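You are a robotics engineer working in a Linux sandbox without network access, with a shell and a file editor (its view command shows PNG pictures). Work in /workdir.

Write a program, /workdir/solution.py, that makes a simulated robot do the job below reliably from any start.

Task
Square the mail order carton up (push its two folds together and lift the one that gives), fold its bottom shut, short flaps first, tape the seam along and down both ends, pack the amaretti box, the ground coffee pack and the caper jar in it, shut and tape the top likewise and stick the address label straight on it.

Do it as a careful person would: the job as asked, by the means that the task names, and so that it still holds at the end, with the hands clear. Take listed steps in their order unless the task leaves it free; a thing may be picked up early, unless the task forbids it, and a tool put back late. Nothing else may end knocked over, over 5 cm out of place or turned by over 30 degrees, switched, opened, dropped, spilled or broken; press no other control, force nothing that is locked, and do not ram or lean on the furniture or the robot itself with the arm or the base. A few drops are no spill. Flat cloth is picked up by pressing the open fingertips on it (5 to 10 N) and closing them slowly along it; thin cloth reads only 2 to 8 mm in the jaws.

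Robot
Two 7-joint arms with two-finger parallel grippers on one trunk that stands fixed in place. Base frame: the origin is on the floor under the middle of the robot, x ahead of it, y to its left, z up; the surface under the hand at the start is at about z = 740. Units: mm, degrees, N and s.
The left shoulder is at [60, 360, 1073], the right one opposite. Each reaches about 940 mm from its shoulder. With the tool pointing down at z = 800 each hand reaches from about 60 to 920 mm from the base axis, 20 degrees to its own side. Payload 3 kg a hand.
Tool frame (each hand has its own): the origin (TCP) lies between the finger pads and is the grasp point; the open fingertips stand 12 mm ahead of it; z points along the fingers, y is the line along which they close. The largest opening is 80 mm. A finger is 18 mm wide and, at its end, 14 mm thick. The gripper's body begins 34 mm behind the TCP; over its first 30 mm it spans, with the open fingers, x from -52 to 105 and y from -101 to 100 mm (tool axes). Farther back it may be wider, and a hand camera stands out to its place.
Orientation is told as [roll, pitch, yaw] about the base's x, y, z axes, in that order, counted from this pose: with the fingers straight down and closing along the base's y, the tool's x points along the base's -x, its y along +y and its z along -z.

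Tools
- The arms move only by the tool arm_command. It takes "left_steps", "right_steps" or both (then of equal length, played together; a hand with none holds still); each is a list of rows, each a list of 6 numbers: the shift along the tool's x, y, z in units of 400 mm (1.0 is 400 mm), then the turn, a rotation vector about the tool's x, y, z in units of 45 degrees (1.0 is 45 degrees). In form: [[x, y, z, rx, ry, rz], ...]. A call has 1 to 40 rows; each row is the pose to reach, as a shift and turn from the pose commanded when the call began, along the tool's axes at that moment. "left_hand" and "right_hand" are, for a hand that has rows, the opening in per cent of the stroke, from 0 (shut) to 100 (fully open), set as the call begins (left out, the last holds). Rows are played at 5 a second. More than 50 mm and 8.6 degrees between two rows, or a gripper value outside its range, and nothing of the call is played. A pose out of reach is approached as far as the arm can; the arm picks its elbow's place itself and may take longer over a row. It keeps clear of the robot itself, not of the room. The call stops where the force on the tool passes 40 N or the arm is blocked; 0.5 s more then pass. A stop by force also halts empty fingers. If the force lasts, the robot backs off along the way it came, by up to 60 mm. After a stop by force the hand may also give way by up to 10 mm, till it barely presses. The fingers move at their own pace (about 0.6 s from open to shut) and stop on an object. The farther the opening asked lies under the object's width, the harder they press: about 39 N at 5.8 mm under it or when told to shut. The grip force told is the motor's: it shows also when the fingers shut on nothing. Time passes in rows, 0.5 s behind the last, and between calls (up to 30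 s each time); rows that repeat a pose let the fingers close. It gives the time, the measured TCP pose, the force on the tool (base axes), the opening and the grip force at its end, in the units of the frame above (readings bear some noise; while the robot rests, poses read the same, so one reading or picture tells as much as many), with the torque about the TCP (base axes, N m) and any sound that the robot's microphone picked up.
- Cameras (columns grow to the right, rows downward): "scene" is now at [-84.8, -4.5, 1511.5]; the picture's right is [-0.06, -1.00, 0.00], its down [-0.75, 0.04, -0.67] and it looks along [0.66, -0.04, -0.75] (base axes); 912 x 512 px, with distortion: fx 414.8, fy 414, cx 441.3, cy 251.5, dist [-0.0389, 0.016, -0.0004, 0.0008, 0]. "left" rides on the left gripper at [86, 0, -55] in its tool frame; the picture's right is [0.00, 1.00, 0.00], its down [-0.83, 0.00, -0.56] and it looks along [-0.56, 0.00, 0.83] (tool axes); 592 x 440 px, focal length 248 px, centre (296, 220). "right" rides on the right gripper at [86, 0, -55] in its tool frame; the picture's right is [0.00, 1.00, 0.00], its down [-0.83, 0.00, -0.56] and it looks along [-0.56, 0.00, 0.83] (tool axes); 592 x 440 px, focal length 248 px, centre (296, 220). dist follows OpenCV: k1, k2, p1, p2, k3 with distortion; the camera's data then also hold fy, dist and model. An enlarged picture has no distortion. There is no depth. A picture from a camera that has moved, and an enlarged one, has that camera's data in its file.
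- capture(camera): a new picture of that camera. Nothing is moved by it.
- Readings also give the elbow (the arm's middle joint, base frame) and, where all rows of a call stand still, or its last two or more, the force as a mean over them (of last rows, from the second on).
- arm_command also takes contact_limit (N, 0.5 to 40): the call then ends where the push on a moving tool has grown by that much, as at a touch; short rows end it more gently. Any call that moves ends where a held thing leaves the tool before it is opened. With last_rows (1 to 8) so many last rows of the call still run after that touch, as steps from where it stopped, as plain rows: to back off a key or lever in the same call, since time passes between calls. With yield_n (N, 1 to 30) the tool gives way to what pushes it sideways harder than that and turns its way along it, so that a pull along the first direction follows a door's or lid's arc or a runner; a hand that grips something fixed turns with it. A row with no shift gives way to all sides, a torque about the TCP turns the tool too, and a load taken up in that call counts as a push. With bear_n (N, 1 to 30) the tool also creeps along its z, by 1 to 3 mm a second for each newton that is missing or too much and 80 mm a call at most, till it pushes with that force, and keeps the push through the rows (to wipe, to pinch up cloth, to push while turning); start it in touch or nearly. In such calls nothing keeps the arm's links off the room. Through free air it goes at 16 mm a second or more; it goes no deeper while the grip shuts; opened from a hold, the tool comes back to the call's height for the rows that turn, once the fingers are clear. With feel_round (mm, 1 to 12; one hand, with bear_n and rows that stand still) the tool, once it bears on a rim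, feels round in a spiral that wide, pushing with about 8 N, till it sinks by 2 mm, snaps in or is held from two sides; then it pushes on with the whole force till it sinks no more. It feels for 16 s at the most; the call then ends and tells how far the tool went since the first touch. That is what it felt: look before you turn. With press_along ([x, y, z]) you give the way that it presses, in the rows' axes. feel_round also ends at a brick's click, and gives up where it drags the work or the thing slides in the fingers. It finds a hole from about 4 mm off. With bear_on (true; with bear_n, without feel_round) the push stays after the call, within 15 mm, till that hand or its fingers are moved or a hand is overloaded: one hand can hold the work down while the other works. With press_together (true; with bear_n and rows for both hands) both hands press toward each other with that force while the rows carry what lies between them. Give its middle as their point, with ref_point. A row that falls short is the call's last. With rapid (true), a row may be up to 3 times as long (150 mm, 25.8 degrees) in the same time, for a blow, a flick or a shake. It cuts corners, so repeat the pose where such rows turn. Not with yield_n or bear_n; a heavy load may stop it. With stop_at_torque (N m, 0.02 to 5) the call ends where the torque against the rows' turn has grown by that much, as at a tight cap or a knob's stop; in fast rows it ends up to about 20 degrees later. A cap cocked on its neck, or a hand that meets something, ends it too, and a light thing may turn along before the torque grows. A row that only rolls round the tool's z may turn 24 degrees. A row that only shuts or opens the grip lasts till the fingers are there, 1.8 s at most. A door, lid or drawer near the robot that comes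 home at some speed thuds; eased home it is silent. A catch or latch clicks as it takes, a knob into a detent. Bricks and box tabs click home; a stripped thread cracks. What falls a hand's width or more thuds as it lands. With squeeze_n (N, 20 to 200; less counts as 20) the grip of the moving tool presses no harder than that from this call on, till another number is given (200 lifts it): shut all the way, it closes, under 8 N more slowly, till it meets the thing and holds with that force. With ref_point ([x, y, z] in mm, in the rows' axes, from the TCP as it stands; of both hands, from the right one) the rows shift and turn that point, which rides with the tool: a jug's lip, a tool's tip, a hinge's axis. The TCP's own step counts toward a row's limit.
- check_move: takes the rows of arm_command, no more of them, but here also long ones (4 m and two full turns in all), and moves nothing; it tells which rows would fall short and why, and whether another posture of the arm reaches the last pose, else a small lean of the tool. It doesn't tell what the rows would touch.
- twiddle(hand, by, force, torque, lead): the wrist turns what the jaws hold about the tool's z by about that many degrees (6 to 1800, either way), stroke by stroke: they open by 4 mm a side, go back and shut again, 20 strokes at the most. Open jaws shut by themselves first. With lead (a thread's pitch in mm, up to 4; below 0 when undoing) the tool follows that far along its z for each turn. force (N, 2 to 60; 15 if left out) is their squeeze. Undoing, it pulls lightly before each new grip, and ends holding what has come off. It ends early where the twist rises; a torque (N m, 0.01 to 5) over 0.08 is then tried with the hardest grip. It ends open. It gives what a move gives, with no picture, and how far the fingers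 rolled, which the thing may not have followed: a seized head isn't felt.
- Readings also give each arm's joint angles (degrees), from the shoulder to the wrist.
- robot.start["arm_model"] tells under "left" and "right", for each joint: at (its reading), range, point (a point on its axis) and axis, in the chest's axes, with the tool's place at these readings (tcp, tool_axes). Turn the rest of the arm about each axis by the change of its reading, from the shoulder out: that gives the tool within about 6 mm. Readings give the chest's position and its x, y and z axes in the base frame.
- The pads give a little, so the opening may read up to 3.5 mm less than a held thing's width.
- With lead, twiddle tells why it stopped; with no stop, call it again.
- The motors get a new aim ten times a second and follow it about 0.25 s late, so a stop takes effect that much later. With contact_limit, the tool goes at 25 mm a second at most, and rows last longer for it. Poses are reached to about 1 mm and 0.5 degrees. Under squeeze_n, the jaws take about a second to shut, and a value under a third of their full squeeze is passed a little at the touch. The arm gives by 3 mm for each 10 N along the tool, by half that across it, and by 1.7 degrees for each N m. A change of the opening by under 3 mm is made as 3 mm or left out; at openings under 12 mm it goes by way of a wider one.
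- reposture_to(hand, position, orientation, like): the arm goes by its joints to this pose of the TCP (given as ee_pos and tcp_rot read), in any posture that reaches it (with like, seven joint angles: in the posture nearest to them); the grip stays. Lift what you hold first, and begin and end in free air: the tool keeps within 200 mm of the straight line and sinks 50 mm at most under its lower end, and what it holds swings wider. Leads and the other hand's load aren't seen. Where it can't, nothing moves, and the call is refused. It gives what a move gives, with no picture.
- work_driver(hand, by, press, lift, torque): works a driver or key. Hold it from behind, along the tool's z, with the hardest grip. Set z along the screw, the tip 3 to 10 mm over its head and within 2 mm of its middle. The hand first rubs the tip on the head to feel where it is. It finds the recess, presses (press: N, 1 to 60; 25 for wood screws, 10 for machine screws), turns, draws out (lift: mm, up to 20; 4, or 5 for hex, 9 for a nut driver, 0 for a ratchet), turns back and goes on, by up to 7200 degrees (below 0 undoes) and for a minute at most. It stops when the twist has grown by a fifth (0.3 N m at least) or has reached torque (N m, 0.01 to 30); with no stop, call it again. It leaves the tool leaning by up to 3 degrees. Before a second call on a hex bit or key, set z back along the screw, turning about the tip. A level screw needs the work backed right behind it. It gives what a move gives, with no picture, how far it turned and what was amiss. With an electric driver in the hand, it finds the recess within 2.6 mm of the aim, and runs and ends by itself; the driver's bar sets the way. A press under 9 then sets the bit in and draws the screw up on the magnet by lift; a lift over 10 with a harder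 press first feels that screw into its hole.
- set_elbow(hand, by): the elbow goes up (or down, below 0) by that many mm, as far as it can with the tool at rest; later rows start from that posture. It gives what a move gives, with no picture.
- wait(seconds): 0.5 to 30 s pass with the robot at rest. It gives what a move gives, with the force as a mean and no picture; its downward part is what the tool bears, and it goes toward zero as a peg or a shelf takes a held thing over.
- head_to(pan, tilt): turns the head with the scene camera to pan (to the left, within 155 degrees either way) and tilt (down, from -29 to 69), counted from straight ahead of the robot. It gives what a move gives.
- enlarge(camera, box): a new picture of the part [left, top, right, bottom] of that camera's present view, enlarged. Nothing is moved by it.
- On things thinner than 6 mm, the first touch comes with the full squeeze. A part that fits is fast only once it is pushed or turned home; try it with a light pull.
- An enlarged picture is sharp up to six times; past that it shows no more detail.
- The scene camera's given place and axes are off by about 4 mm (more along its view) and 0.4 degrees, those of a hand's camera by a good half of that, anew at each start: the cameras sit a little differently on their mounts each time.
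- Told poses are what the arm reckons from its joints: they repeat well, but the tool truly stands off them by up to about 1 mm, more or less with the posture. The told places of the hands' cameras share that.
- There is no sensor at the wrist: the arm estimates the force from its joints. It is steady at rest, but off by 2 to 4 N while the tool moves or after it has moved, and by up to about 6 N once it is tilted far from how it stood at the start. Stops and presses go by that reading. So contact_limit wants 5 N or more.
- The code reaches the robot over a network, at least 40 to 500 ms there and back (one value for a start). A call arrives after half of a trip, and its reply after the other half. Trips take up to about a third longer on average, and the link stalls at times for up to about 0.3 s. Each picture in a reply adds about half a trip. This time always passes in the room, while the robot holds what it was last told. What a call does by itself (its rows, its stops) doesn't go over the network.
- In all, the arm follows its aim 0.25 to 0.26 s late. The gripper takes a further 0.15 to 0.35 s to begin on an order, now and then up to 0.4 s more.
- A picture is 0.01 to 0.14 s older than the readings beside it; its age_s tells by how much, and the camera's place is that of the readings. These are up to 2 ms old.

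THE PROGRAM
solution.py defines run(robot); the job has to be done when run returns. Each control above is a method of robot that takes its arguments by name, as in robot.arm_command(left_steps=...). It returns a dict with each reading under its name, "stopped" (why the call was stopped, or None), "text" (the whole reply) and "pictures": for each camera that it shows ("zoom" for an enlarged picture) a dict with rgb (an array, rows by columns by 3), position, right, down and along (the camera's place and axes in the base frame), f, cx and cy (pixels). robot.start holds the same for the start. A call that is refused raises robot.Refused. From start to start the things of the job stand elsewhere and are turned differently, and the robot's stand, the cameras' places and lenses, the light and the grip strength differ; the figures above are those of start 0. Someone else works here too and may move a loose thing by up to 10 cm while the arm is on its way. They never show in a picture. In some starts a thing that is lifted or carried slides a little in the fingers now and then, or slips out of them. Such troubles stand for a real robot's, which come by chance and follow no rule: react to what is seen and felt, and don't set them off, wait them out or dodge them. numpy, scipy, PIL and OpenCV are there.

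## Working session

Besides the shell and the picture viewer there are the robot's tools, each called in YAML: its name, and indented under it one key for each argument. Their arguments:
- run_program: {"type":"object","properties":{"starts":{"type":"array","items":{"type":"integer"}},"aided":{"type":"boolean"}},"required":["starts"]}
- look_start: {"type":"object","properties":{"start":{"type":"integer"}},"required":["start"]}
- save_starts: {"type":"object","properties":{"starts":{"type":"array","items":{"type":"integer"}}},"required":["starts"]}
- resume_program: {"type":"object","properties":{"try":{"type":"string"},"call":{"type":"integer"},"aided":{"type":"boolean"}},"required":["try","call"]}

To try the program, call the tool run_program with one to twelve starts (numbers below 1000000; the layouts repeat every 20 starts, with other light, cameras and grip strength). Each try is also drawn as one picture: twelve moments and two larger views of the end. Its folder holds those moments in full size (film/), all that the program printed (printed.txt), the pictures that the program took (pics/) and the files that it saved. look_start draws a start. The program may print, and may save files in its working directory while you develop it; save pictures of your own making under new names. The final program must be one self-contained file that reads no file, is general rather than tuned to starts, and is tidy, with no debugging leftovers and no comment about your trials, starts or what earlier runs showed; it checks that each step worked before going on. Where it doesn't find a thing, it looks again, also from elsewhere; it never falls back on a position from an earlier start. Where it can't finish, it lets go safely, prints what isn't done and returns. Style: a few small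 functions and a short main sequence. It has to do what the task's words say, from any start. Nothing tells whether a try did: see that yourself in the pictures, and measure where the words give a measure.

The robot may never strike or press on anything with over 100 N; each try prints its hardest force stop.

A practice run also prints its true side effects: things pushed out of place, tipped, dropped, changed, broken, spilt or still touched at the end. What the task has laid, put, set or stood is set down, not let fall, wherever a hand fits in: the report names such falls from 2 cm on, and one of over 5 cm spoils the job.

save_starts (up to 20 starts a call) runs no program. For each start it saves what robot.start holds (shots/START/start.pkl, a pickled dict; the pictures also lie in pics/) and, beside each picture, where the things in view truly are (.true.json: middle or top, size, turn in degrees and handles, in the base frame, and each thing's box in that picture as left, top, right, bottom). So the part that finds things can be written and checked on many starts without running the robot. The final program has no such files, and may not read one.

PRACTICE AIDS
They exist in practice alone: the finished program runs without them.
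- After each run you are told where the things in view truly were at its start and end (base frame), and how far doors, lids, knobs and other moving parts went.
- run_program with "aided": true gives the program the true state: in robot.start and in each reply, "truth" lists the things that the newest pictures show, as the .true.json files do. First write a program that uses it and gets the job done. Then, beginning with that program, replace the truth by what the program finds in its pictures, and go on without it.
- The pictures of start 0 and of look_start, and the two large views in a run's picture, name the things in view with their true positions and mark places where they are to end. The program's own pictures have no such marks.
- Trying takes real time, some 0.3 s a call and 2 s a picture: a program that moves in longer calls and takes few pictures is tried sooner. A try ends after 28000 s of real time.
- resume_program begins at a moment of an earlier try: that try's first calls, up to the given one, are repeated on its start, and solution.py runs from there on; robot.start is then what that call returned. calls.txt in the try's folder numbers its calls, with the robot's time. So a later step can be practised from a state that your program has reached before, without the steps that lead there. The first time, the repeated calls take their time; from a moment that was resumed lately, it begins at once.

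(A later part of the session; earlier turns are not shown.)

run_program:
  starts: [24,45,26,27,28,29,30,51,58,42,35,37]
  aided: true

```text
start 24: the program ran to its end; ended at 242 s after 107 calls; force stops 0; side effects: none; picture: runs/074_start24/film.png
truly, at the start (base frame, mm): mail order carton middle [586.0, -198.0, 742.0], turned -71.0 degrees; amaretti box middle [522.0, 114.0, 765.0], turned -90.0 degrees; mail order carton inside top [540.0, -214.0, 818.0], turned -71.0 degrees; ground coffee pack middle [555.0, -14.0, 762.0], turned 18.0 degrees; caper jar middle [600.0, 180.0, 770.0], turned 131.0 degrees; address label middle [675.0, 29.0, 815.0], turned -112.0 degrees; mail order carton back bottom flap middle [548.0, -370.0, 751.0], turned to 0.0 degrees (shut 90.0, open 0.0); mail order carton back wall middle [636.0, -339.0, 751.0], turned to 178.0 degrees (shut 90.0, open 0.0); mail order carton front bottom flap middle [498.0, -229.0, 742.0], turned to 0.0 degrees (shut 90.0, open 0.0); mail order carton back top flap middle [725.0, -308.0, 751.0], turned to 0.0 degrees (shut 90.0, open 0.0); mail order carton left bottom flap middle [490.0, -195.0, 748.0], turned to 0.0 degrees (shut 90.0, open 0.0); mail order carton left wall middle [575.0, -165.0, 748.0], turned to 2.0 degrees (shut 90.0, open 0.0); mail order carton front top flap middle [675.0, -166.0, 742.0], turned to 0.0 degrees (shut 90.0, open 0.0); mail order carton left top flap middle [660.0, -135.0, 748.0], turned to 0.0 degrees (shut 90.0, open 0.0); label feeder middle [699.0, 19.0, 777.0], turned -112.0 degrees; red tape gun middle [611.0, -570.0, 769.0], turned 29.0 degrees
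truly, at the end (base frame, mm): mail order carton middle [504.0, -157.0, 742.0], turned -85.0 degrees; amaretti box middle [460.0, 160.0, 765.0], turned 0.0 degrees; mail order carton inside top [454.0, -161.0, 818.0], turned -85.0 degrees; ground coffee pack middle [732.0, 220.0, 762.0], turned 0.0 degrees; caper jar middle [600.0, 180.0, 770.0], turned 131.0 degrees; address label middle [675.0, 29.0, 815.0], turned -112.0 degrees; red tape gun middle [611.0, -570.0, 769.0], turned 29.0 degrees; mail order carton back bottom flap middle [421.0, -289.0, 829.0], turned to 0.2 degrees (shut 90.0, open 0.0); mail order carton right bottom flap middle [429.0, -338.0, 784.0], turned to -0.0 degrees (shut 90.0, open 0.0); mail order carton back wall middle [515.0, -281.0, 829.0], turned to 146.1 degrees (shut 90.0, open 0.0); mail order carton right wall middle [519.0, -330.0, 784.0], turned to 33.9 degrees (shut 90.0, open 0.0); mail order carton back top flap middle [608.0, -273.0, 829.0], turned to 0.0 degrees (shut 90.0, open 0.0); mail order carton right top flap middle [609.0, -322.0, 784.0], turned to -0.0 degrees (shut 90.0, open 0.0)
truly, parts that move: mail order carton back bottom flap turns from 90 (shut) to 0 (open) degrees: 0 at the start, 0 to 0.2 on the way, 0.2 at the end; mail order carton back wall turns from 90 (shut) to 0 (open) degrees: 178 at the start, 88.5 to 178 on the way, 146.1 at the end; mail order carton front bottom flap turns from 90 (shut) to 0 (open) degrees: 0 at the start, 0 to 0.2 on the way, 0.2 at the end; mail order carton back top flap turns from 90 (shut) to 0 (open) degrees: 0 at the start, 0 to 0 on the way, 0 at the end; mail order carton left bottom flap turns from 90 (shut) to 0 (open) degrees: 0 at the start, 0 to 0 on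 the way, -0 at the end; mail order carton left wall turns from 90 (shut) to 0 (open) degrees: 2 at the start, 2 to 91.6 on the way, 33.9 at the end; mail order carton front top flap turns from 90 (shut) to 0 (open) degrees: 0 at the start, 0 to 0.3 on the way, 0.2 at the end; mail order carton left top flap turns from 90 (shut) to 0 (open) degrees: 0 at the start, 0 to 0 on the way, 0 at the end
stand_carton_up: a pose is out of reach
stand_carton_up: a pose is out of reach
stand_carton_up: a pose is out of reach
FAILED in stand_carton_up call 106 GivenUp()
clock 241.5 real 261 s

start 45: the program ran to its end; ended at 1168 s after 479 calls; force stops 0; side effects: amaretti box was let fall 3 cm into its place; ground coffee pack was let fall 3 cm into its place; picture: runs/074_start45/film.png
truly, at the start (base frame, mm): mail order carton middle [600.0, -96.0, 742.0], turned -120.0 degrees; amaretti box middle [514.0, 325.0, 765.0], turned 129.0 degrees; mail order carton inside top [558.0, -71.0, 818.0], turned -120.0 degrees; ground coffee pack middle [455.0, 86.0, 762.0], turned -166.0 degrees; caper jar middle [554.0, 96.0, 770.0], turned -23.0 degrees; address label middle [693.0, 202.0, 815.0], turned -103.0 degrees; mail order carton back top flap middle [606.0, -273.0, 751.0], turned to 0.0 degrees (shut 90.0, open 0.0); mail order carton back wall middle [525.0, -226.0, 751.0], turned to 178.0 degrees (shut 90.0, open 0.0); mail order carton front top flap middle [682.0, -143.0, 742.0], turned to 0.0 degrees (shut 90.0, open 0.0); mail order carton left top flap middle [696.0, -111.0, 748.0], turned to 0.0 degrees (shut 90.0, open 0.0); mail order carton left wall middle [618.0, -66.0, 748.0], turned to 2.0 degrees (shut 90.0, open 0.0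); mail order carton back bottom flap middle [444.0, -179.0, 751.0], turned to 0.0 degrees (shut 90.0, open 0.0); red tape gun middle [624.0, -469.0, 769.0], turned 4.0 degrees; mail order carton right bottom flap middle [430.0, -211.0, 744.0], turned to -0.0 degrees (shut 90.0, open 0.0); label feeder middle [718.0, 197.0, 777.0], turned -103.0 degrees; carton leaflet middle [873.0, -121.0, 873.0], turned -83.0 degrees
truly, at the end (base frame, mm): mail order carton middle [530.0, -86.0, 797.0], turned 17.0 degrees; amaretti box middle [498.0, -161.0, 772.0], turned 18.0 degrees; mail order carton inside top [553.0, -159.0, 748.0], turned 17.0 degrees; ground coffee pack middle [608.0, -128.0, 770.0], turned -162.0 degrees; caper jar middle [578.0, -202.0, 773.0], turned -12.0 degrees; address label middle [543.0, -126.0, 855.0], turned -73.0 degrees; red tape gun middle [627.0, -470.0, 769.0], turned 3.0 degrees
truly, parts that move: mail order carton back top flap turns from 90 (shut) to 0 (open) degrees: 0 at the start, -103.4 to 90.3 on the way, 90.1 at the end; mail order carton back wall turns from 90 (shut) to 0 (open) degrees: 178 at the start, 45 to 178 on the way, 92.5 at the end; mail order carton front top flap turns from 90 (shut) to 0 (open) degrees: 0 at the start, -103.9 to 90.3 on the way, 90.2 at the end; mail order carton left top flap turns from 90 (shut) to 0 (open) degrees: 0 at the start, -1.4 to 115.7 on the way, 89.9 at the end; mail order carton left wall turns from 90 (shut) to 0 (open) degrees: 2 at the start, 2 to 135 on the way, 87.5 at the end; mail order carton back bottom flap turns from 90 (shut) to 0 (open) degrees: 0 at the start, -11.1 to 90.3 on the way, 90 at the end; mail order carton right bottom flap turns from 90 (shut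) to 0 (open) degrees: -0 at the start, -0.1 to 169.2 on the way, 89.7 at the end; mail order carton front bottom flap turns from 90 (shut) to 0 (open) degrees: 0 at the start, -2.2 to 90.3 on the way, 90 at the end
reached stick_label call 479
clock 1168.0 real 1506 s

start 26: the program ran to its end; ended at 1283 s after 665 calls; force stops 0; side effects: ground coffee pack was let fall 3 cm into its place; picture: runs/074_start26/film.png
truly, at the start (base frame, mm): mail order carton middle [618.0, -215.0, 742.0], turned -107.0 degrees; amaretti box middle [522.0, 37.0, 765.0], turned -124.0 degrees; mail order carton inside top [570.0, -200.0, 818.0], turned -107.0 degrees; ground coffee pack middle [553.0, 217.0, 762.0], turned -10.0 degrees; caper jar middle [698.0, 210.0, 770.0], turned -43.0 degrees; address label middle [755.0, 39.0, 815.0], turned -96.0 degrees; mail order carton back bottom flap middle [484.0, -331.0, 751.0], turned to 0.0 degrees (shut 90.0, open 0.0); mail order carton right bottom flap middle [478.0, -366.0, 744.0], turned to -0.0 degrees (shut 90.0, open 0.0); mail order carton back wall middle [574.0, -358.0, 751.0], turned to 178.0 degrees (shut 90.0, open 0.0); mail order carton front bottom flap middle [528.0, -188.0, 742.0], turned to 0.0 degrees (shut 90.0, open 0.0); mail order carton left bottom flap middle [542.0, -155.0, 748.0], turned to 0.0 degrees (shut 90.0, open 0.0); label feeder middle [781.0, 36.0, 777.0], turned -96.0 degrees; mail order carton left wall middle [628.0, -181.0, 748.0], turned to 2.0 degrees (shut 90.0, open 0.0); mail order carton back top flap middle [664.0, -386.0, 751.0], turned to 0.0 degrees (shut 90.0, open 0.0); mail order carton front top flap middle [707.0, -242.0, 742.0],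 turned to 0.0 degrees (shut 90.0, open 0.0); mail order carton left top flap middle [714.0, -207.0, 748.0], turned to 0.0 degrees (shut 90.0, open 0.0)
truly, at the end (base frame, mm): mail order carton middle [536.0, -90.0, 797.0], turned 14.0 degrees; amaretti box middle [502.0, -166.0, 772.0], turned -167.0 degrees; mail order carton inside top [554.0, -165.0, 748.0], turned 14.0 degrees; ground coffee pack middle [610.0, -138.0, 770.0], turned 13.0 degrees; caper jar middle [577.0, -210.0, 773.0], turned -76.0 degrees; address label middle [755.0, 39.0, 815.0], turned -96.0 degrees
truly, parts that move: mail order carton back bottom flap turns from 90 (shut) to 0 (open) degrees: 0 at the start, -12.1 to 90.4 on the way, 90 at the end; mail order carton right bottom flap turns from 90 (shut) to 0 (open) degrees: -0 at the start, -0.1 to 168.1 on the way, 89.7 at the end; mail order carton back wall turns from 90 (shut) to 0 (open) degrees: 178 at the start, 78.9 to 178 on the way, 92.5 at the end; mail order carton front bottom flap turns from 90 (shut) to 0 (open) degrees: 0 at the start, -2.1 to 90.4 on the way, 90 at the end; mail order carton left bottom flap turns from 90 (shut) to 0 (open) degrees: 0 at the start, 0 to 169.6 on the way, 89.7 at the end; mail order carton left wall turns from 90 (shut) to 0 (open) degrees: 2 at the start, 2 to 101.1 on the way, 87.5 at the end; mail order carton back top flap turns from 90 (shut) to 0 (open) degrees: 0 at the start, -105 to 90.3 on the way, 90 at the end; mail order carton front top flap turns from 90 (shut) to 0 (open) degrees: 0 at the start, -105.1 to 90.3 on the way, 90.1 at the end
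open_carton: a pose is out of reach
tape_top: the tape does not cover the seam and both ends
tape_top: the tape does not cover the seam and both ends
tape_top: the tape does not cover the seam and both ends
FAILED in tape_top call 664 GivenUp()
clock 1282.4 real 1768 s

start 27: the program ran to its end; ended at 1080 s after 482 calls; force stops 0; side effects: amaretti box was let fall 3 cm into its place; ground coffee pack was let fall 3 cm into its place; picture: runs/074_start27/film.png
truly, at the start (base frame, mm): mail order carton middle [644.0, -203.0, 742.0], turned -105.0 degrees; amaretti box middle [533.0, 12.0, 765.0], turned -36.0 degrees; mail order carton inside top [596.0, -191.0, 818.0], turned -105.0 degrees; ground coffee pack middle [675.0, 82.0, 762.0], turned -115.0 degrees; caper jar middle [771.0, 144.0, 770.0], turned -119.0 degrees; address label middle [791.0, -21.0, 815.0], turned -81.0 degrees; mail order carton back wall middle [606.0, -348.0, 751.0], turned to 178.0 degrees (shut 90.0, open 0.0); mail order carton back bottom flap middle [515.0, -325.0, 751.0], turned to 0.0 degrees (shut 90.0, open 0.0); mail order carton back top flap middle [696.0, -372.0, 751.0], turned to 0.0 degrees (shut 90.0, open 0.0); mail order carton left wall middle [653.0, -169.0, 748.0], turned to 2.0 degrees (shut 90.0, open 0.0); mail order carton front bottom flap middle [553.0, -180.0, 742.0], turned to 0.0 degrees (shut 90.0, open 0.0); mail order carton front top flap middle [734.0, -227.0, 742.0], turned to 0.0 degrees (shut 90.0, open 0.0); mail order carton left bottom flap middle [566.0, -147.0, 748.0], turned to 0.0 degrees (shut 90.0, open 0.0); mail order carton left top flap middle [740.0, -192.0, 748.0], turned to 0.0 degrees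 (shut 90.0, open 0.0); label feeder middle [816.0, -18.0, 777.0], turned -81.0 degrees; red tape gun middle [739.0, -589.0, 769.0], turned 6.0 degrees
truly, at the end (base frame, mm): mail order carton middle [576.0, -197.0, 797.0], turned 12.0 degrees; amaretti box middle [543.0, -268.0, 772.0], turned -168.0 degrees; ground coffee pack middle [643.0, -241.0, 770.0], turned 14.0 degrees; caper jar middle [612.0, -314.0, 773.0], turned -141.0 degrees; address label middle [585.0, -236.0, 855.0], turned -78.0 degrees; mail order carton left top flap middle [524.0, -286.0, 849.0], turned to 89.7 degrees (shut 90.0, open 0.0); mail order carton back top flap middle [607.0, -308.0, 853.0], turned to 89.4 degrees (shut 90.0, open 0.0); mail order carton left wall middle [487.0, -295.0, 797.0], turned to 87.6 degrees (shut 90.0, open 0.0); mail order carton back wall middle [616.0, -345.0, 797.0], turned to 92.4 degrees (shut 90.0, open 0.0); mail order carton front top flap middle [585.0, -234.0, 853.0], turned to 89.8 degrees (shut 90.0, open 0.0); mail order carton right top flap middle [668.0, -257.0, 849.0], turned to 89.7 degrees (shut 90.0, open 0.0)
truly, parts that move: mail order carton back wall turns from 90 (shut) to 0 (open) degrees: 178 at the start, 45 to 178 on the way, 92.4 at the end; mail order carton back bottom flap turns from 90 (shut) to 0 (open) degrees: 0 at the start, -15.6 to 90.3 on the way, 90 at the end; mail order carton back top flap turns from 90 (shut) to 0 (open) degrees: 0 at the start, -103.5 to 90.3 on the way, 89.4 at the end; mail order carton left wall turns from 90 (shut) to 0 (open) degrees: 2 at the start, 2 to 135 on the way, 87.6 at the end; mail order carton front bottom flap turns from 90 (shut) to 0 (open) degrees: 0 at the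 start, -2.1 to 90.3 on the way, 90 at the end; mail order carton front top flap turns from 90 (shut) to 0 (open) degrees: 0 at the start, -103.4 to 90.3 on the way, 89.8 at the end; mail order carton left bottom flap turns from 90 (shut) to 0 (open) degrees: 0 at the start, 0 to 171 on the way, 89.7 at the end; mail order carton left top flap turns from 90 (shut) to 0 (open) degrees: 0 at the start, -1.6 to 111.1 on the way, 89.7 at the end
reached stick_label call 482
clock 1080.4 real 1431 s

start 28: the program ran to its end; ended at 1036 s after 437 calls; force stops 0; side effects: amaretti box was let fall 3 cm into its place; ground coffee pack was let fall 3 cm into its place; picture: runs/074_start28/film.png
truly, at the start (base frame, mm): mail order carton middle [657.0, -198.0, 742.0], turned -85.0 degrees; amaretti box middle [659.0, 48.0, 765.0], turned -64.0 degrees; mail order carton inside top [607.0, -203.0, 818.0], turned -85.0 degrees; ground coffee pack middle [708.0, 192.0, 762.0], turned -97.0 degrees; caper jar middle [599.0, 250.0, 770.0], turned -39.0 degrees; address label middle [829.0, 116.0, 815.0], turned -104.0 degrees; mail order carton front bottom flap middle [563.0, -207.0, 742.0], turned to 0.0 degrees (shut 90.0, open 0.0); mail order carton left bottom flap middle [564.0, -172.0, 748.0], turned to 0.0 degrees (shut 90.0, open 0.0); mail order carton back bottom flap middle [577.0, -356.0, 751.0], turned to 0.0 degrees (shut 90.0, open 0.0); mail order carton left wall middle [653.0, -163.0, 748.0], turned to 2.0 degrees (shut 90.0, open 0.0); label feeder middle [855.0, 110.0, 777.0], turned -104.0 degrees; mail order carton back wall middle [671.0, -347.0, 751.0], turned to 178.0 degrees (shut 90.0, open 0.0); mail order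 carton left top flap middle [743.0, -155.0, 748.0], turned to 0.0 degrees (shut 90.0, open 0.0); mail order carton front top flap middle [750.0, -189.0, 742.0], turned to 0.0 degrees (shut 90.0, open 0.0); mail order carton back top flap middle [764.0, -339.0, 751.0], turned to 0.0 degrees (shut 90.0, open 0.0)
truly, at the end (base frame, mm): mail order carton middle [600.0, -37.0, 797.0], turned 12.0 degrees; amaretti box middle [569.0, -107.0, 772.0], turned -167.0 degrees; mail order carton inside top [616.0, -112.0, 748.0], turned 12.0 degrees; ground coffee pack middle [672.0, -82.0, 770.0], turned 12.0 degrees; caper jar middle [639.0, -156.0, 773.0], turned -77.0 degrees; address label middle [829.0, 116.0, 815.0], turned -104.0 degrees
truly, parts that move: mail order carton front bottom flap turns from 90 (shut) to 0 (open) degrees: 0 at the start, -2.2 to 90.4 on the way, 90 at the end; mail order carton left bottom flap turns from 90 (shut) to 0 (open) degrees: 0 at the start, -0.2 to 172 on the way, 89.7 at the end; mail order carton back bottom flap turns from 90 (shut) to 0 (open) degrees: 0 at the start, -15.7 to 90.3 on the way, 90 at the end; mail order carton left wall turns from 90 (shut) to 0 (open) degrees: 2 at the start, 2 to 135 on the way, 87.5 at the end; mail order carton back wall turns from 90 (shut) to 0 (open) degrees: 178 at the start, 45 to 178 on the way, 92.5 at the end; mail order carton left top flap turns from 90 (shut) to 0 (open) degrees: 0 at the start, -1.7 to 107.5 on the way, 88.6 at the end; mail order carton front top flap turns from 90 (shut) to 0 (open) degrees: 0 at the start, -104 to 90.3 on the way, 47.4 at the end; mail order carton back top flap turns from 90 (shut) to 0 (open) degrees: 0 at the start, -104 to 90.3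 on the way, 47.4 at the end
fold_short_bottom_flaps: a pose is out of reach
pack_good: the fingers missed the ground coffee pack
tape_top: the arm was stopped: stopped in row 5 (right hand): the held thing left the tool; the commanded pose is now the measured one
tape_top: the tape gun is not to be seen
tape_top: the tape gun is not to be seen
FAILED in tape_top call 436 GivenUp()
clock 1035.1 real 1242 s

start 29: the program ran to its end; ended at 1009 s after 463 calls; force stops 0; side effects: amaretti box was let fall 3 cm into its place; ground coffee pack was let fall 3 cm into its place; picture: runs/074_start29/film.png
truly, at the start (base frame, mm): mail order carton middle [560.0, -135.0, 742.0], turned -90.0 degrees; amaretti box middle [468.0, 77.0, 765.0], turned 88.0 degrees; mail order carton inside top [510.0, -135.0, 818.0], turned -90.0 degrees; ground coffee pack middle [444.0, 243.0, 762.0], turned -133.0 degrees; caper jar middle [576.0, 191.0, 770.0], turned 104.0 degrees; address label middle [665.0, 150.0, 815.0], turned -90.0 degrees; label feeder middle [691.0, 150.0, 777.0], turned -90.0 degrees; mail order carton back bottom flap middle [466.0, -285.0, 751.0], turned to 0.0 degrees (shut 90.0, open 0.0); mail order carton front bottom flap middle [466.0, -135.0, 742.0], turned to 0.0 degrees (shut 90.0, open 0.0); mail order carton back wall middle [560.0, -285.0, 751.0], turned to 178.0 degrees (shut 90.0, open 0.0); mail order carton left bottom flap middle [470.0, -100.0, 748.0], turned to 0.0 degrees (shut 90.0, open 0.0); mail order carton left wall middle [560.0, -100.0, 748.0], turned to 2.0 degrees (shut 90.0, open 0.0); mail order carton back top flap middle [654.0, -285.0, 751.0], turned to 0.0 degrees (shut 90.0, open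 0.0); mail order carton front top flap middle [654.0, -135.0, 742.0], turned to 0.0 degrees (shut 90.0, open 0.0); mail order carton left top flap middle [650.0, -100.0, 748.0], turned to 0.0 degrees (shut 90.0, open 0.0)
truly, at the end (base frame, mm): mail order carton middle [531.0, -82.0, 797.0], turned 18.0 degrees; amaretti box middle [509.0, -155.0, 772.0], turned 18.0 degrees; mail order carton inside top [555.0, -155.0, 748.0], turned 18.0 degrees; ground coffee pack middle [609.0, -121.0, 770.0], turned 19.0 degrees; caper jar middle [579.0, -194.0, 773.0], turned 61.0 degrees; address label middle [547.0, -118.0, 855.0], turned -72.0 degrees; red tape gun middle [638.0, -565.0, 769.0], turned 10.0 degrees
truly, parts that move: mail order carton back bottom flap turns from 90 (shut) to 0 (open) degrees: 0 at the start, -10.7 to 90.2 on the way, 90 at the end; mail order carton front bottom flap turns from 90 (shut) to 0 (open) degrees: 0 at the start, -2.1 to 90.2 on the way, 90 at the end; mail order carton back wall turns from 90 (shut) to 0 (open) degrees: 178 at the start, 84.4 to 178 on the way, 92.5 at the end; mail order carton left bottom flap turns from 90 (shut) to 0 (open) degrees: 0 at the start, 0 to 172 on the way, 89.7 at the end; mail order carton left wall turns from 90 (shut) to 0 (open) degrees: 2 at the start, 2 to 95.6 on the way, 87.5 at the end; mail order carton back top flap turns from 90 (shut) to 0 (open) degrees: 0 at the start, -102.9 to 90.3 on the way, 89.9 at the end; mail order carton front top flap turns from 90 (shut) to 0 (open) degrees: 0 at the start, -104.7 to 90.3 on the way, 90 at the end; mail order carton left top flap turns from 90 (shut) to 0 (open) degrees: 0 at the start, -1.4 to 112.5 on the way, 89.7 at the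 end
reached stick_label call 463
clock 1009.4 real 1377 s

start 30: the program ran to its end; ended at 1048 s after 457 calls; force stops 0; side effects: none; picture: runs/074_start30/film.png
truly, at the start (base frame, mm): mail order carton middle [491.0, -32.0, 742.0], turned -84.0 degrees; amaretti box middle [416.0, 194.0, 765.0], turned 180.0 degrees; mail order carton inside top [441.0, -37.0, 818.0], turned -84.0 degrees; ground coffee pack middle [561.0, 309.0, 762.0], turned -104.0 degrees; caper jar middle [517.0, 158.0, 770.0], turned -14.0 degrees; address label middle [673.0, 139.0, 815.0], turned -57.0 degrees; carton leaflet middle [815.0, -176.0, 873.0], turned -82.0 degrees; mail order carton back top flap middle [599.0, -173.0, 751.0], turned to 0.0 degrees (shut 90.0, open 0.0); mail order carton back wall middle [505.0, -182.0, 751.0], turned to 178.0 degrees (shut 90.0, open 0.0); mail order carton front top flap middle [584.0, -23.0, 742.0], turned to 0.0 degrees (shut 90.0, open 0.0); label feeder middle [694.0, 153.0, 777.0], turned -57.0 degrees; mail order carton left top flap middle [577.0, 11.0, 748.0], turned to 0.0 degrees (shut 90.0, open 0.0); mail order carton left wall middle [487.0, 3.0, 748.0], turned to 2.0 degrees (shut 90.0, open 0.0); mail order carton back bottom flap middle [412.0, -191.0, 751.0], turned to 0.0 degrees (shut 90.0, open 0.0); mail order carton front bottom flap middle [397.0, -42.0, 742.0], turned to 0.0 degrees (shut 90.0, open 0.0); mail order carton left bottom flap middle [398.0, -6.0, 748.0], turned to 0.0 degrees (shut 90.0, open 0.0)
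truly, at the end (base frame, mm): mail order carton middle [515.0, -90.0, 797.0], turned 16.0 degrees; amaretti box middle [488.0, -162.0, 772.0], turned 17.0 degrees; mail order carton inside top [536.0, -164.0, 748.0], turned 16.0 degrees; ground coffee pack middle [590.0, -130.0, 770.0], turned 16.0 degrees; caper jar middle [553.0, -208.0, 773.0], turned -44.0 degrees; address label middle [529.0, -128.0, 855.0], turned -74.0 degrees; red tape gun middle [679.0, -537.0, 769.0], turned 7.0 degrees
truly, parts that move: mail order carton back top flap turns from 90 (shut) to 0 (open) degrees: 0 at the start, -105 to 90.3 on the way, 90.2 at the end; mail order carton back wall turns from 90 (shut) to 0 (open) degrees: 178 at the start, 45 to 178 on the way, 92.5 at the end; mail order carton front top flap turns from 90 (shut) to 0 (open) degrees: 0 at the start, -105.3 to 90.3 on the way, 90.2 at the end; mail order carton left top flap turns from 90 (shut) to 0 (open) degrees: 0 at the start, -1.7 to 116.3 on the way, 89.9 at the end; mail order carton left wall turns from 90 (shut) to 0 (open) degrees: 2 at the start, 2 to 135 on the way, 87.5 at the end; mail order carton back bottom flap turns from 90 (shut) to 0 (open) degrees: 0 at the start, -16.2 to 90.3 on the way, 90 at the end; mail order carton front bottom flap turns from 90 (shut) to 0 (open) degrees: 0 at the start, -2.2 to 90.3 on the way, 90 at the end; mail order carton left bottom flap turns from 90 (shut) to 0 (open) degrees: 0 at the start, 0 to 168.3 on the way, 89.7 at the end
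pack_good: the fingers missed the amaretti box
reached stick_label call 457
clock 1048.2 real 1370 s

start 51: the program ran to its end; ended at 1292 s after 548 calls; force stops 0; side effects: ground coffee pack was let fall 3 cm into its place; picture: runs/074_start51/film.png
truly, at the start (base frame, mm): mail order carton middle [765.0, -346.0, 742.0], turned -116.0 degrees; amaretti box middle [632.0, 7.0, 765.0], turned 84.0 degrees; mail order carton inside top [721.0, -324.0, 818.0], turned -116.0 degrees; ground coffee pack middle [734.0, -74.0, 762.0], turned -1.0 degrees; caper jar middle [759.0, 24.0, 770.0], turned 147.0 degrees; address label middle [896.0, -59.0, 815.0], turned -88.0 degrees; mail order carton back bottom flap middle [615.0, -440.0, 751.0], turned to 0.0 degrees (shut 90.0, open 0.0); mail order carton right bottom flap middle [604.0, -473.0, 744.0], turned to -0.0 degrees (shut 90.0, open 0.0); mail order carton front bottom flap middle [681.0, -305.0, 742.0], turned to 0.0 degrees (shut 90.0, open 0.0); mail order carton left bottom flap middle [700.0, -275.0, 748.0], turned to 0.0 degrees (shut 90.0, open 0.0); mail order carton back wall middle [700.0, -481.0, 751.0], turned to 178.0 degrees (shut 90.0, open 0.0); label feeder middle [922.0, -58.0, 777.0], turned -88.0 degrees; mail order carton left wall middle [781.0, -314.0, 748.0], turned to 2.0 degrees (shut 90.0, open 0.0)
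truly, at the end (base frame, mm): mail order carton middle [637.0, -226.0, 797.0], turned 14.0 degrees; amaretti box middle [602.0, -300.0, 772.0], turned 14.0 degrees; ground coffee pack middle [712.0, -271.0, 770.0], turned 14.0 degrees; caper jar middle [675.0, -345.0, 773.0], turned 71.0 degrees; address label middle [651.0, -263.0, 855.0], turned -76.0 degrees; mail order carton left top flap middle [587.0, -316.0, 849.0], turned to 89.8 degrees (shut 90.0, open 0.0); mail order carton left wall middle [550.0, -327.0, 797.0], turned to 87.5 degrees (shut 90.0, open 0.0); mail order carton back top flap middle [671.0, -336.0, 853.0], turned to 90.0 degrees (shut 90.0, open 0.0); mail order carton back wall middle [681.0, -373.0, 797.0], turned to 92.5 degrees (shut 90.0, open 0.0); mail order carton front top flap middle [647.0, -263.0, 853.0], turned to 90.1 degrees (shut 90.0, open 0.0)
truly, parts that move: mail order carton back bottom flap turns from 90 (shut) to 0 (open) degrees: 0 at the start, -20.6 to 90.4 on the way, 90 at the end; mail order carton right bottom flap turns from 90 (shut) to 0 (open) degrees: -0 at the start, -0.2 to 170 on the way, 89.7 at the end; mail order carton front bottom flap turns from 90 (shut) to 0 (open) degrees: 0 at the start, -2.1 to 90.4 on the way, 90 at the end; mail order carton left bottom flap turns from 90 (shut) to 0 (open) degrees: 0 at the start, 0 to 172 on the way, 89.7 at the end; mail order carton back wall turns from 90 (shut) to 0 (open) degrees: 178 at the start, 84.2 to 178 on the way, 92.5 at the end; mail order carton left wall turns from 90 (shut) to 0 (open) degrees: 2 at the start, 2 to 95.8 on the way, 87.5 at the end; mail order carton back top flap turns from 90 (shut) to 0 (open) degrees: 0 at the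 start, -104.1 to 90.3 on the way, 90 at the end; mail order carton front top flap turns from 90 (shut) to 0 (open) degrees: 0 at the start, -103.6 to 90.3 on the way, 90.1 at the end
park_good: the fingers missed the ground coffee pack
reached stick_label call 548
clock 1292.1 real 1614 s

start 58: the program ran to its end; ended at 1064 s after 504 calls; force stops 0; side effects: amaretti box was let fall 3 cm into its place; ground coffee pack was let fall 4 cm into its place; picture: runs/074_start58/film.png
truly, at the start (base frame, mm): mail order carton middle [613.0, -210.0, 742.0], turned -92.0 degrees; amaretti box middle [526.0, 67.0, 765.0], turned 131.0 degrees; mail order carton inside top [563.0, -208.0, 818.0], turned -92.0 degrees; ground coffee pack middle [649.0, -14.0, 762.0], turned -108.0 degrees; caper jar middle [718.0, 186.0, 770.0], turned -45.0 degrees; address label middle [789.0, -13.0, 815.0], turned -65.0 degrees; mail order carton front bottom flap middle [519.0, -207.0, 742.0], turned to 0.0 degrees (shut 90.0, open 0.0); mail order carton left bottom flap middle [524.0, -172.0, 748.0], turned to 0.0 degrees (shut 90.0, open 0.0); mail order carton back bottom flap middle [514.0, -357.0, 751.0], turned to 0.0 degrees (shut 90.0, open 0.0); mail order carton left wall middle [614.0, -175.0, 748.0], turned to 2.0 degrees (shut 90.0, open 0.0); mail order carton right bottom flap middle [517.0, -392.0, 744.0], turned to -0.0 degrees (shut 90.0, open 0.0); mail order carton back wall middle [608.0, -360.0, 751.0], turned to 178.0 degrees (shut 90.0, open 0.0); mail order carton left top flap middle [704.0, -178.0, 748.0], turned to 0.0 degrees (shut 90.0, open 0.0); mail order carton front top flap middle [707.0, -213.0, 742.0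], turned to 0.0 degrees (shut 90.0, open 0.0); mail order carton back top flap middle [702.0, -363.0, 751.0], turned to 0.0 degrees (shut 90.0, open 0.0); label feeder middle [813.0, -2.0, 777.0], turned -65.0 degrees
truly, at the end (base frame, mm): mail order carton middle [570.0, -204.0, 797.0], turned 11.0 degrees; amaretti box middle [533.0, -275.0, 772.0], turned 11.0 degrees; ground coffee pack middle [639.0, -253.0, 770.0], turned 11.0 degrees; caper jar middle [604.0, -321.0, 773.0], turned -86.0 degrees; address label middle [581.0, -242.0, 855.0], turned -79.0 degrees; mail order carton left top flap middle [516.0, -291.0, 849.0], turned to 89.9 degrees (shut 90.0, open 0.0); mail order carton back top flap middle [599.0, -316.0, 853.0], turned to 90.2 degrees (shut 90.0, open 0.0); mail order carton back wall middle [606.0, -353.0, 797.0], turned to 92.5 degrees (shut 90.0, open 0.0); mail order carton left wall middle [479.0, -300.0, 797.0], turned to 87.5 degrees (shut 90.0, open 0.0); mail order carton front top flap middle [578.0, -241.0, 853.0], turned to 90.2 degrees (shut 90.0, open 0.0); red tape gun middle [700.0, -629.0, 769.0], turned -1.0 degrees; mail order carton right top flap middle [661.0, -266.0, 849.0], turned to 89.9 degrees (shut 90.0, open 0.0); mail order carton left bottom flap middle [516.0, -291.0, 745.0], turned to 89.7 degrees (shut 90.0, open 0.0)
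truly, parts that move: mail order carton front bottom flap turns from 90 (shut) to 0 (open) degrees: 0 at the start, -2.1 to 90.3 on the way, 90 at the end; mail order carton left bottom flap turns from 90 (shut) to 0 (open) degrees: 0 at the start, -0.1 to 172 on the way, 89.7 at the end; mail order carton back bottom flap turns from 90 (shut) to 0 (open) degrees: 0 at the start, -12.6 to 90.3 on the way, 90 at the end; mail order carton left wall turns from 90 (shut) to 0 (open) degrees: 2 at the start, 2 to 135 on the way, 87.5 at the end; mail order carton right bottom flap turns from 90 (shut) to 0 (open) degrees: -0 at the start, -0.1 to 168.7 on the way, 89.7 at the end; mail order carton back wall turns from 90 (shut) to 0 (open) degrees: 178 at the start, 45 to 178 on the way, 92.5 at the end; mail order carton left top flap turns from 90 (shut) to 0 (open) degrees: 0 at the start, -1.4 to 106.9 on the way, 89.9 at the end; mail order carton front top flap turns from 90 (shut) to 0 (open) degrees: 0 at the start, -102.7 to 90.3 on the way, 90.2 at the end
reached stick_label call 504
clock 1064.4 real 1394 s

start 42: the program ran to its end; ended at 1046 s after 482 calls; force stops 0; side effects: amaretti box was let fall 2 cm into its place; ground coffee pack was let fall 2 cm into its place; picture: runs/074_start42/film.png
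truly, at the start (base frame, mm): mail order carton middle [697.0, -173.0, 742.0], turned -109.0 degrees; amaretti box middle [608.0, 103.0, 765.0], turned 94.0 degrees; mail order carton inside top [650.0, -157.0, 818.0], turned -109.0 degrees; ground coffee pack middle [705.0, 99.0, 762.0], turned -86.0 degrees; caper jar middle [637.0, 291.0, 770.0], turned 78.0 degrees; address label middle [803.0, 166.0, 815.0], turned -92.0 degrees; mail order carton back bottom flap middle [560.0, -286.0, 751.0], turned to 0.0 degrees (shut 90.0, open 0.0); mail order carton right bottom flap middle [553.0, -320.0, 744.0], turned to -0.0 degrees (shut 90.0, open 0.0); mail order carton front bottom flap middle [608.0, -143.0, 742.0], turned to 0.0 degrees (shut 90.0, open 0.0); mail order carton left bottom flap middle [623.0, -111.0, 748.0], turned to 0.0 degrees (shut 90.0, open 0.0); mail order carton back wall middle [649.0, -315.0, 751.0], turned to 178.0 degrees (shut 90.0, open 0.0); label feeder middle [829.0, 165.0, 777.0], turned -92.0 degrees; mail order carton left wall middle [708.0, -140.0, 748.0], turned to 2.0 degrees (shut 90.0, open 0.0); mail order carton back top flap middle [738.0, -345.0, 751.0], turned to 0.0 degrees (shut 90.0, open 0.0); mail order carton front top flap middle [786.0, -203.0, 742.0], turned to 0.0 degrees (shut 90.0, open 0.0); mail order carton left top flap middle [793.0, -168.0, 748.0], turned to 0.0 degrees (shut 90.0, open 0.0)
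truly, at the end (base frame, mm): mail order carton middle [599.0, -36.0, 797.0], turned 12.0 degrees; amaretti box middle [564.0, -108.0, 772.0], turned 12.0 degrees; mail order carton inside top [616.0, -111.0, 748.0], turned 12.0 degrees; ground coffee pack middle [670.0, -83.0, 770.0], turned 12.0 degrees; caper jar middle [633.0, -157.0, 773.0], turned 47.0 degrees; address label middle [609.0, -77.0, 855.0], turned -78.0 degrees
truly, parts that move: mail order carton back bottom flap turns from 90 (shut) to 0 (open) degrees: 0 at the start, -20.3 to 90.5 on the way, 90 at the end; mail order carton right bottom flap turns from 90 (shut) to 0 (open) degrees: -0 at the start, -0 to 172 on the way, 89.7 at the end; mail order carton front bottom flap turns from 90 (shut) to 0 (open) degrees: 0 at the start, -2.1 to 90.5 on the way, 90 at the end; mail order carton left bottom flap turns from 90 (shut) to 0 (open) degrees: 0 at the start, 0 to 172 on the way, 89.7 at the end; mail order carton back wall turns from 90 (shut) to 0 (open) degrees: 178 at the start, 78.8 to 178 on the way, 92.5 at the end; mail order carton left wall turns from 90 (shut) to 0 (open) degrees: 2 at the start, 2 to 101.2 on the way, 87.5 at the end; mail order carton back top flap turns from 90 (shut) to 0 (open) degrees: 0 at the start, -103 to 90.3 on the way, 90 at the end; mail order carton front top flap turns from 90 (shut) to 0 (open) degrees: 0 at the start, -104.7 to 90.3 on the way, 90.1 at the end
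park_good: the ground coffee pack has been moved
reached stick_label call 482
clock 1046.2 real 1401 s

start 35: the program ran to its end; ended at 381 s after 138 calls; force stops 0; side effects: none; picture: runs/074_start35/film.png
truly, at the start (base frame, mm): mail order carton middle [650.0, -230.0, 742.0], turned -101.0 degrees; amaretti box middle [532.0, 176.0, 765.0], turned -118.0 degrees; mail order carton inside top [601.0, -221.0, 818.0], turned -101.0 degrees; ground coffee pack middle [687.0, 156.0, 762.0], turned -42.0 degrees; caper jar middle [663.0, -14.0, 770.0], turned -112.0 degrees; address label middle [787.0, 11.0, 815.0], turned -83.0 degrees; mail order carton back bottom flap middle [530.0, -360.0, 751.0], turned to 0.0 degrees (shut 90.0, open 0.0); mail order carton right bottom flap middle [527.0, -395.0, 744.0], turned to -0.0 degrees (shut 90.0, open 0.0); mail order carton front bottom flap middle [558.0, -213.0, 742.0], turned to 0.0 degrees (shut 90.0, open 0.0); mail order carton left bottom flap middle [568.0, -179.0, 748.0], turned to 0.0 degrees (shut 90.0, open 0.0); mail order carton back wall middle [622.0, -378.0, 751.0], turned to 178.0 degrees (shut 90.0, open 0.0); mail order carton left wall middle [657.0, -196.0, 748.0], turned to 2.0 degrees (shut 90.0, open 0.0); label feeder middle [813.0, 14.0, 777.0], turned -83.0 degrees; mail order carton back top flap middle [714.0, -395.0, 751.0], turned to 0.0 degrees (shut 90.0, open 0.0)
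truly, at the end (base frame, mm): mail order carton middle [455.0, -107.0, 871.0], turned -136.0 degrees; amaretti box middle [532.0, 176.0, 765.0], turned -118.0 degrees; mail order carton inside top [508.0, -163.0, 921.0], turned -136.0 degrees; ground coffee pack middle [687.0, 156.0, 762.0], turned -42.0 degrees; caper jar middle [762.0, 280.0, 770.0], turned -68.0 degrees; address label middle [787.0, 11.0, 815.0], turned -83.0 degrees; mail order carton back bottom flap middle [556.0, -223.0, 965.0], turned to -0.8 degrees (shut 90.0, open 0.0); mail order carton right bottom flap middle [452.0, -218.0, 914.0], turned to 104.1 degrees (shut 90.0, open 0.0); mail order carton right wall middle [425.0, -242.0, 871.0], turned to 87.3 degrees (shut 90.0, open 0.0); mail order carton back wall middle [556.0, -223.0, 871.0], turned to 92.7 degrees (shut 90.0, open 0.0); red tape gun middle [682.0, -717.0, 769.0], turned 7.0 degrees
truly, parts that move: mail order carton back bottom flap turns from 90 (shut) to 0 (open) degrees: 0 at the start, -12.2 to 0.5 on the way, -0.8 at the end; mail order carton right bottom flap turns from 90 (shut) to 0 (open) degrees: -0 at the start, -0 to 168 on the way, 104.1 at the end; mail order carton front bottom flap turns from 90 (shut) to 0 (open) degrees: 0 at the start, -2.1 to 0.1 on the way, -0.5 at the end; mail order carton left bottom flap turns from 90 (shut) to 0 (open) degrees: 0 at the start, -0.1 to 172 on the way, 104.5 at the end; mail order carton back wall turns from 90 (shut) to 0 (open) degrees: 178 at the start, 82.1 to 178 on the way, 92.7 at the end; mail order carton left wall turns from 90 (shut) to 0 (open) degrees: 2 at the start, 2 to 97.9 on the way, 87.3 at the end; mail order carton back top flap turns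 from 90 (shut) to 0 (open) degrees: 0 at the start, -0.5 to 5.2 on the way, 1.7 at the end; mail order carton front top flap turns from 90 (shut) to 0 (open) degrees: 0 at the start, -0.4 to 2 on the way, -0.2 at the end
fold_short_bottom_flaps: the short flaps did not stay down
fold_short_bottom_flaps: a pose is out of reach
fold_short_bottom_flaps: a pose is out of reach
FAILED in fold_short_bottom_flaps call 137 GivenUp()
clock 380.7 real 421 s

start 37: the program ran to its end; ended at 1120 s after 490 calls; force stops 0; side effects: amaretti box was let fall 3 cm into its place; ground coffee pack was let fall 3 cm into its place; picture: runs/074_start37/film.png
truly, at the start (base frame, mm): mail order carton middle [565.0, -227.0, 742.0], turned -71.0 degrees; amaretti box middle [486.0, 65.0, 765.0], turned 100.0 degrees; mail order carton inside top [518.0, -243.0, 818.0], turned -71.0 degrees; ground coffee pack middle [514.0, 263.0, 762.0], turned 57.0 degrees; caper jar middle [637.0, 212.0, 770.0], turned -33.0 degrees; address label middle [602.0, 64.0, 815.0], turned -120.0 degrees; label feeder middle [625.0, 51.0, 777.0], turned -120.0 degrees; mail order carton back bottom flap middle [524.0, -399.0, 751.0], turned to 0.0 degrees (shut 90.0, open 0.0); mail order carton back wall middle [613.0, -369.0, 751.0], turned to 178.0 degrees (shut 90.0, open 0.0); mail order carton front bottom flap middle [476.0, -257.0, 742.0], turned to 0.0 degrees (shut 90.0, open 0.0); mail order carton left bottom flap middle [469.0, -223.0, 748.0], turned to 0.0 degrees (shut 90.0, open 0.0); mail order carton left wall middle [554.0, -194.0, 748.0], turned to 2.0 degrees (shut 90.0, open 0.0); mail order carton back top flap middle [702.0, -340.0, 751.0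], turned to 0.0 degrees (shut 90.0, open 0.0); red tape gun middle [628.0, -569.0, 769.0], turned 32.0 degrees; mail order carton front top flap middle [654.0, -198.0, 742.0], turned to 0.0 degrees (shut 90.0, open 0.0); mail order carton left top flap middle [639.0, -165.0, 748.0], turned to 0.0 degrees (shut 90.0, open 0.0)
truly, at the end (base frame, mm): mail order carton middle [489.0, -134.0, 797.0], turned 15.0 degrees; amaretti box middle [457.0, -207.0, 772.0], turned 16.0 degrees; mail order carton inside top [510.0, -208.0, 748.0], turned 15.0 degrees; ground coffee pack middle [565.0, -177.0, 770.0], turned -164.0 degrees; caper jar middle [532.0, -250.0, 773.0], turned -62.0 degrees; address label middle [503.0, -170.0, 855.0], turned -75.0 degrees; red tape gun middle [630.0, -564.0, 769.0], turned 31.0 degrees; mail order carton back top flap middle [526.0, -244.0, 853.0], turned to 90.2 degrees (shut 90.0, open 0.0); mail order carton left top flap middle [441.0, -226.0, 849.0], turned to 89.9 degrees (shut 90.0, open 0.0); mail order carton back wall middle [536.0, -281.0, 797.0], turned to 92.5 degrees (shut 90.0, open 0.0); mail order carton left wall middle [405.0, -237.0, 797.0], turned to 87.5 degrees (shut 90.0, open 0.0)
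truly, parts that move: mail order carton back bottom flap turns from 90 (shut) to 0 (open) degrees: 0 at the start, -12.1 to 90.3 on the way, 90 at the end; mail order carton back wall turns from 90 (shut) to 0 (open) degrees: 178 at the start, 45 to 178 on the way, 92.5 at the end; mail order carton front bottom flap turns from 90 (shut) to 0 (open) degrees: 0 at the start, -2.2 to 90.3 on the way, 90 at the end; mail order carton left bottom flap turns from 90 (shut) to 0 (open) degrees: 0 at the start, 0 to 172 on the way, 89.7 at the end; mail order carton left wall turns from 90 (shut) to 0 (open) degrees: 2 at the start, 2 to 135 on the way, 87.5 at the end; mail order carton back top flap turns from 90 (shut) to 0 (open) degrees: 0 at the start, -104.6 to 90.3 on the way, 90.2 at the end; mail order carton front top flap turns from 90 (shut) to 0 (open) degrees: 0 at the start, -103.6 to 90.3 on the way, 90.2 at the end; mail order carton left top flap turns from 90 (shut) to 0 (open) degrees: 0 at the start, -1.5 to 112.8 on the way, 89.9 at the end
reached stick_label call 490
clock 1119.4 real 1443 s
```

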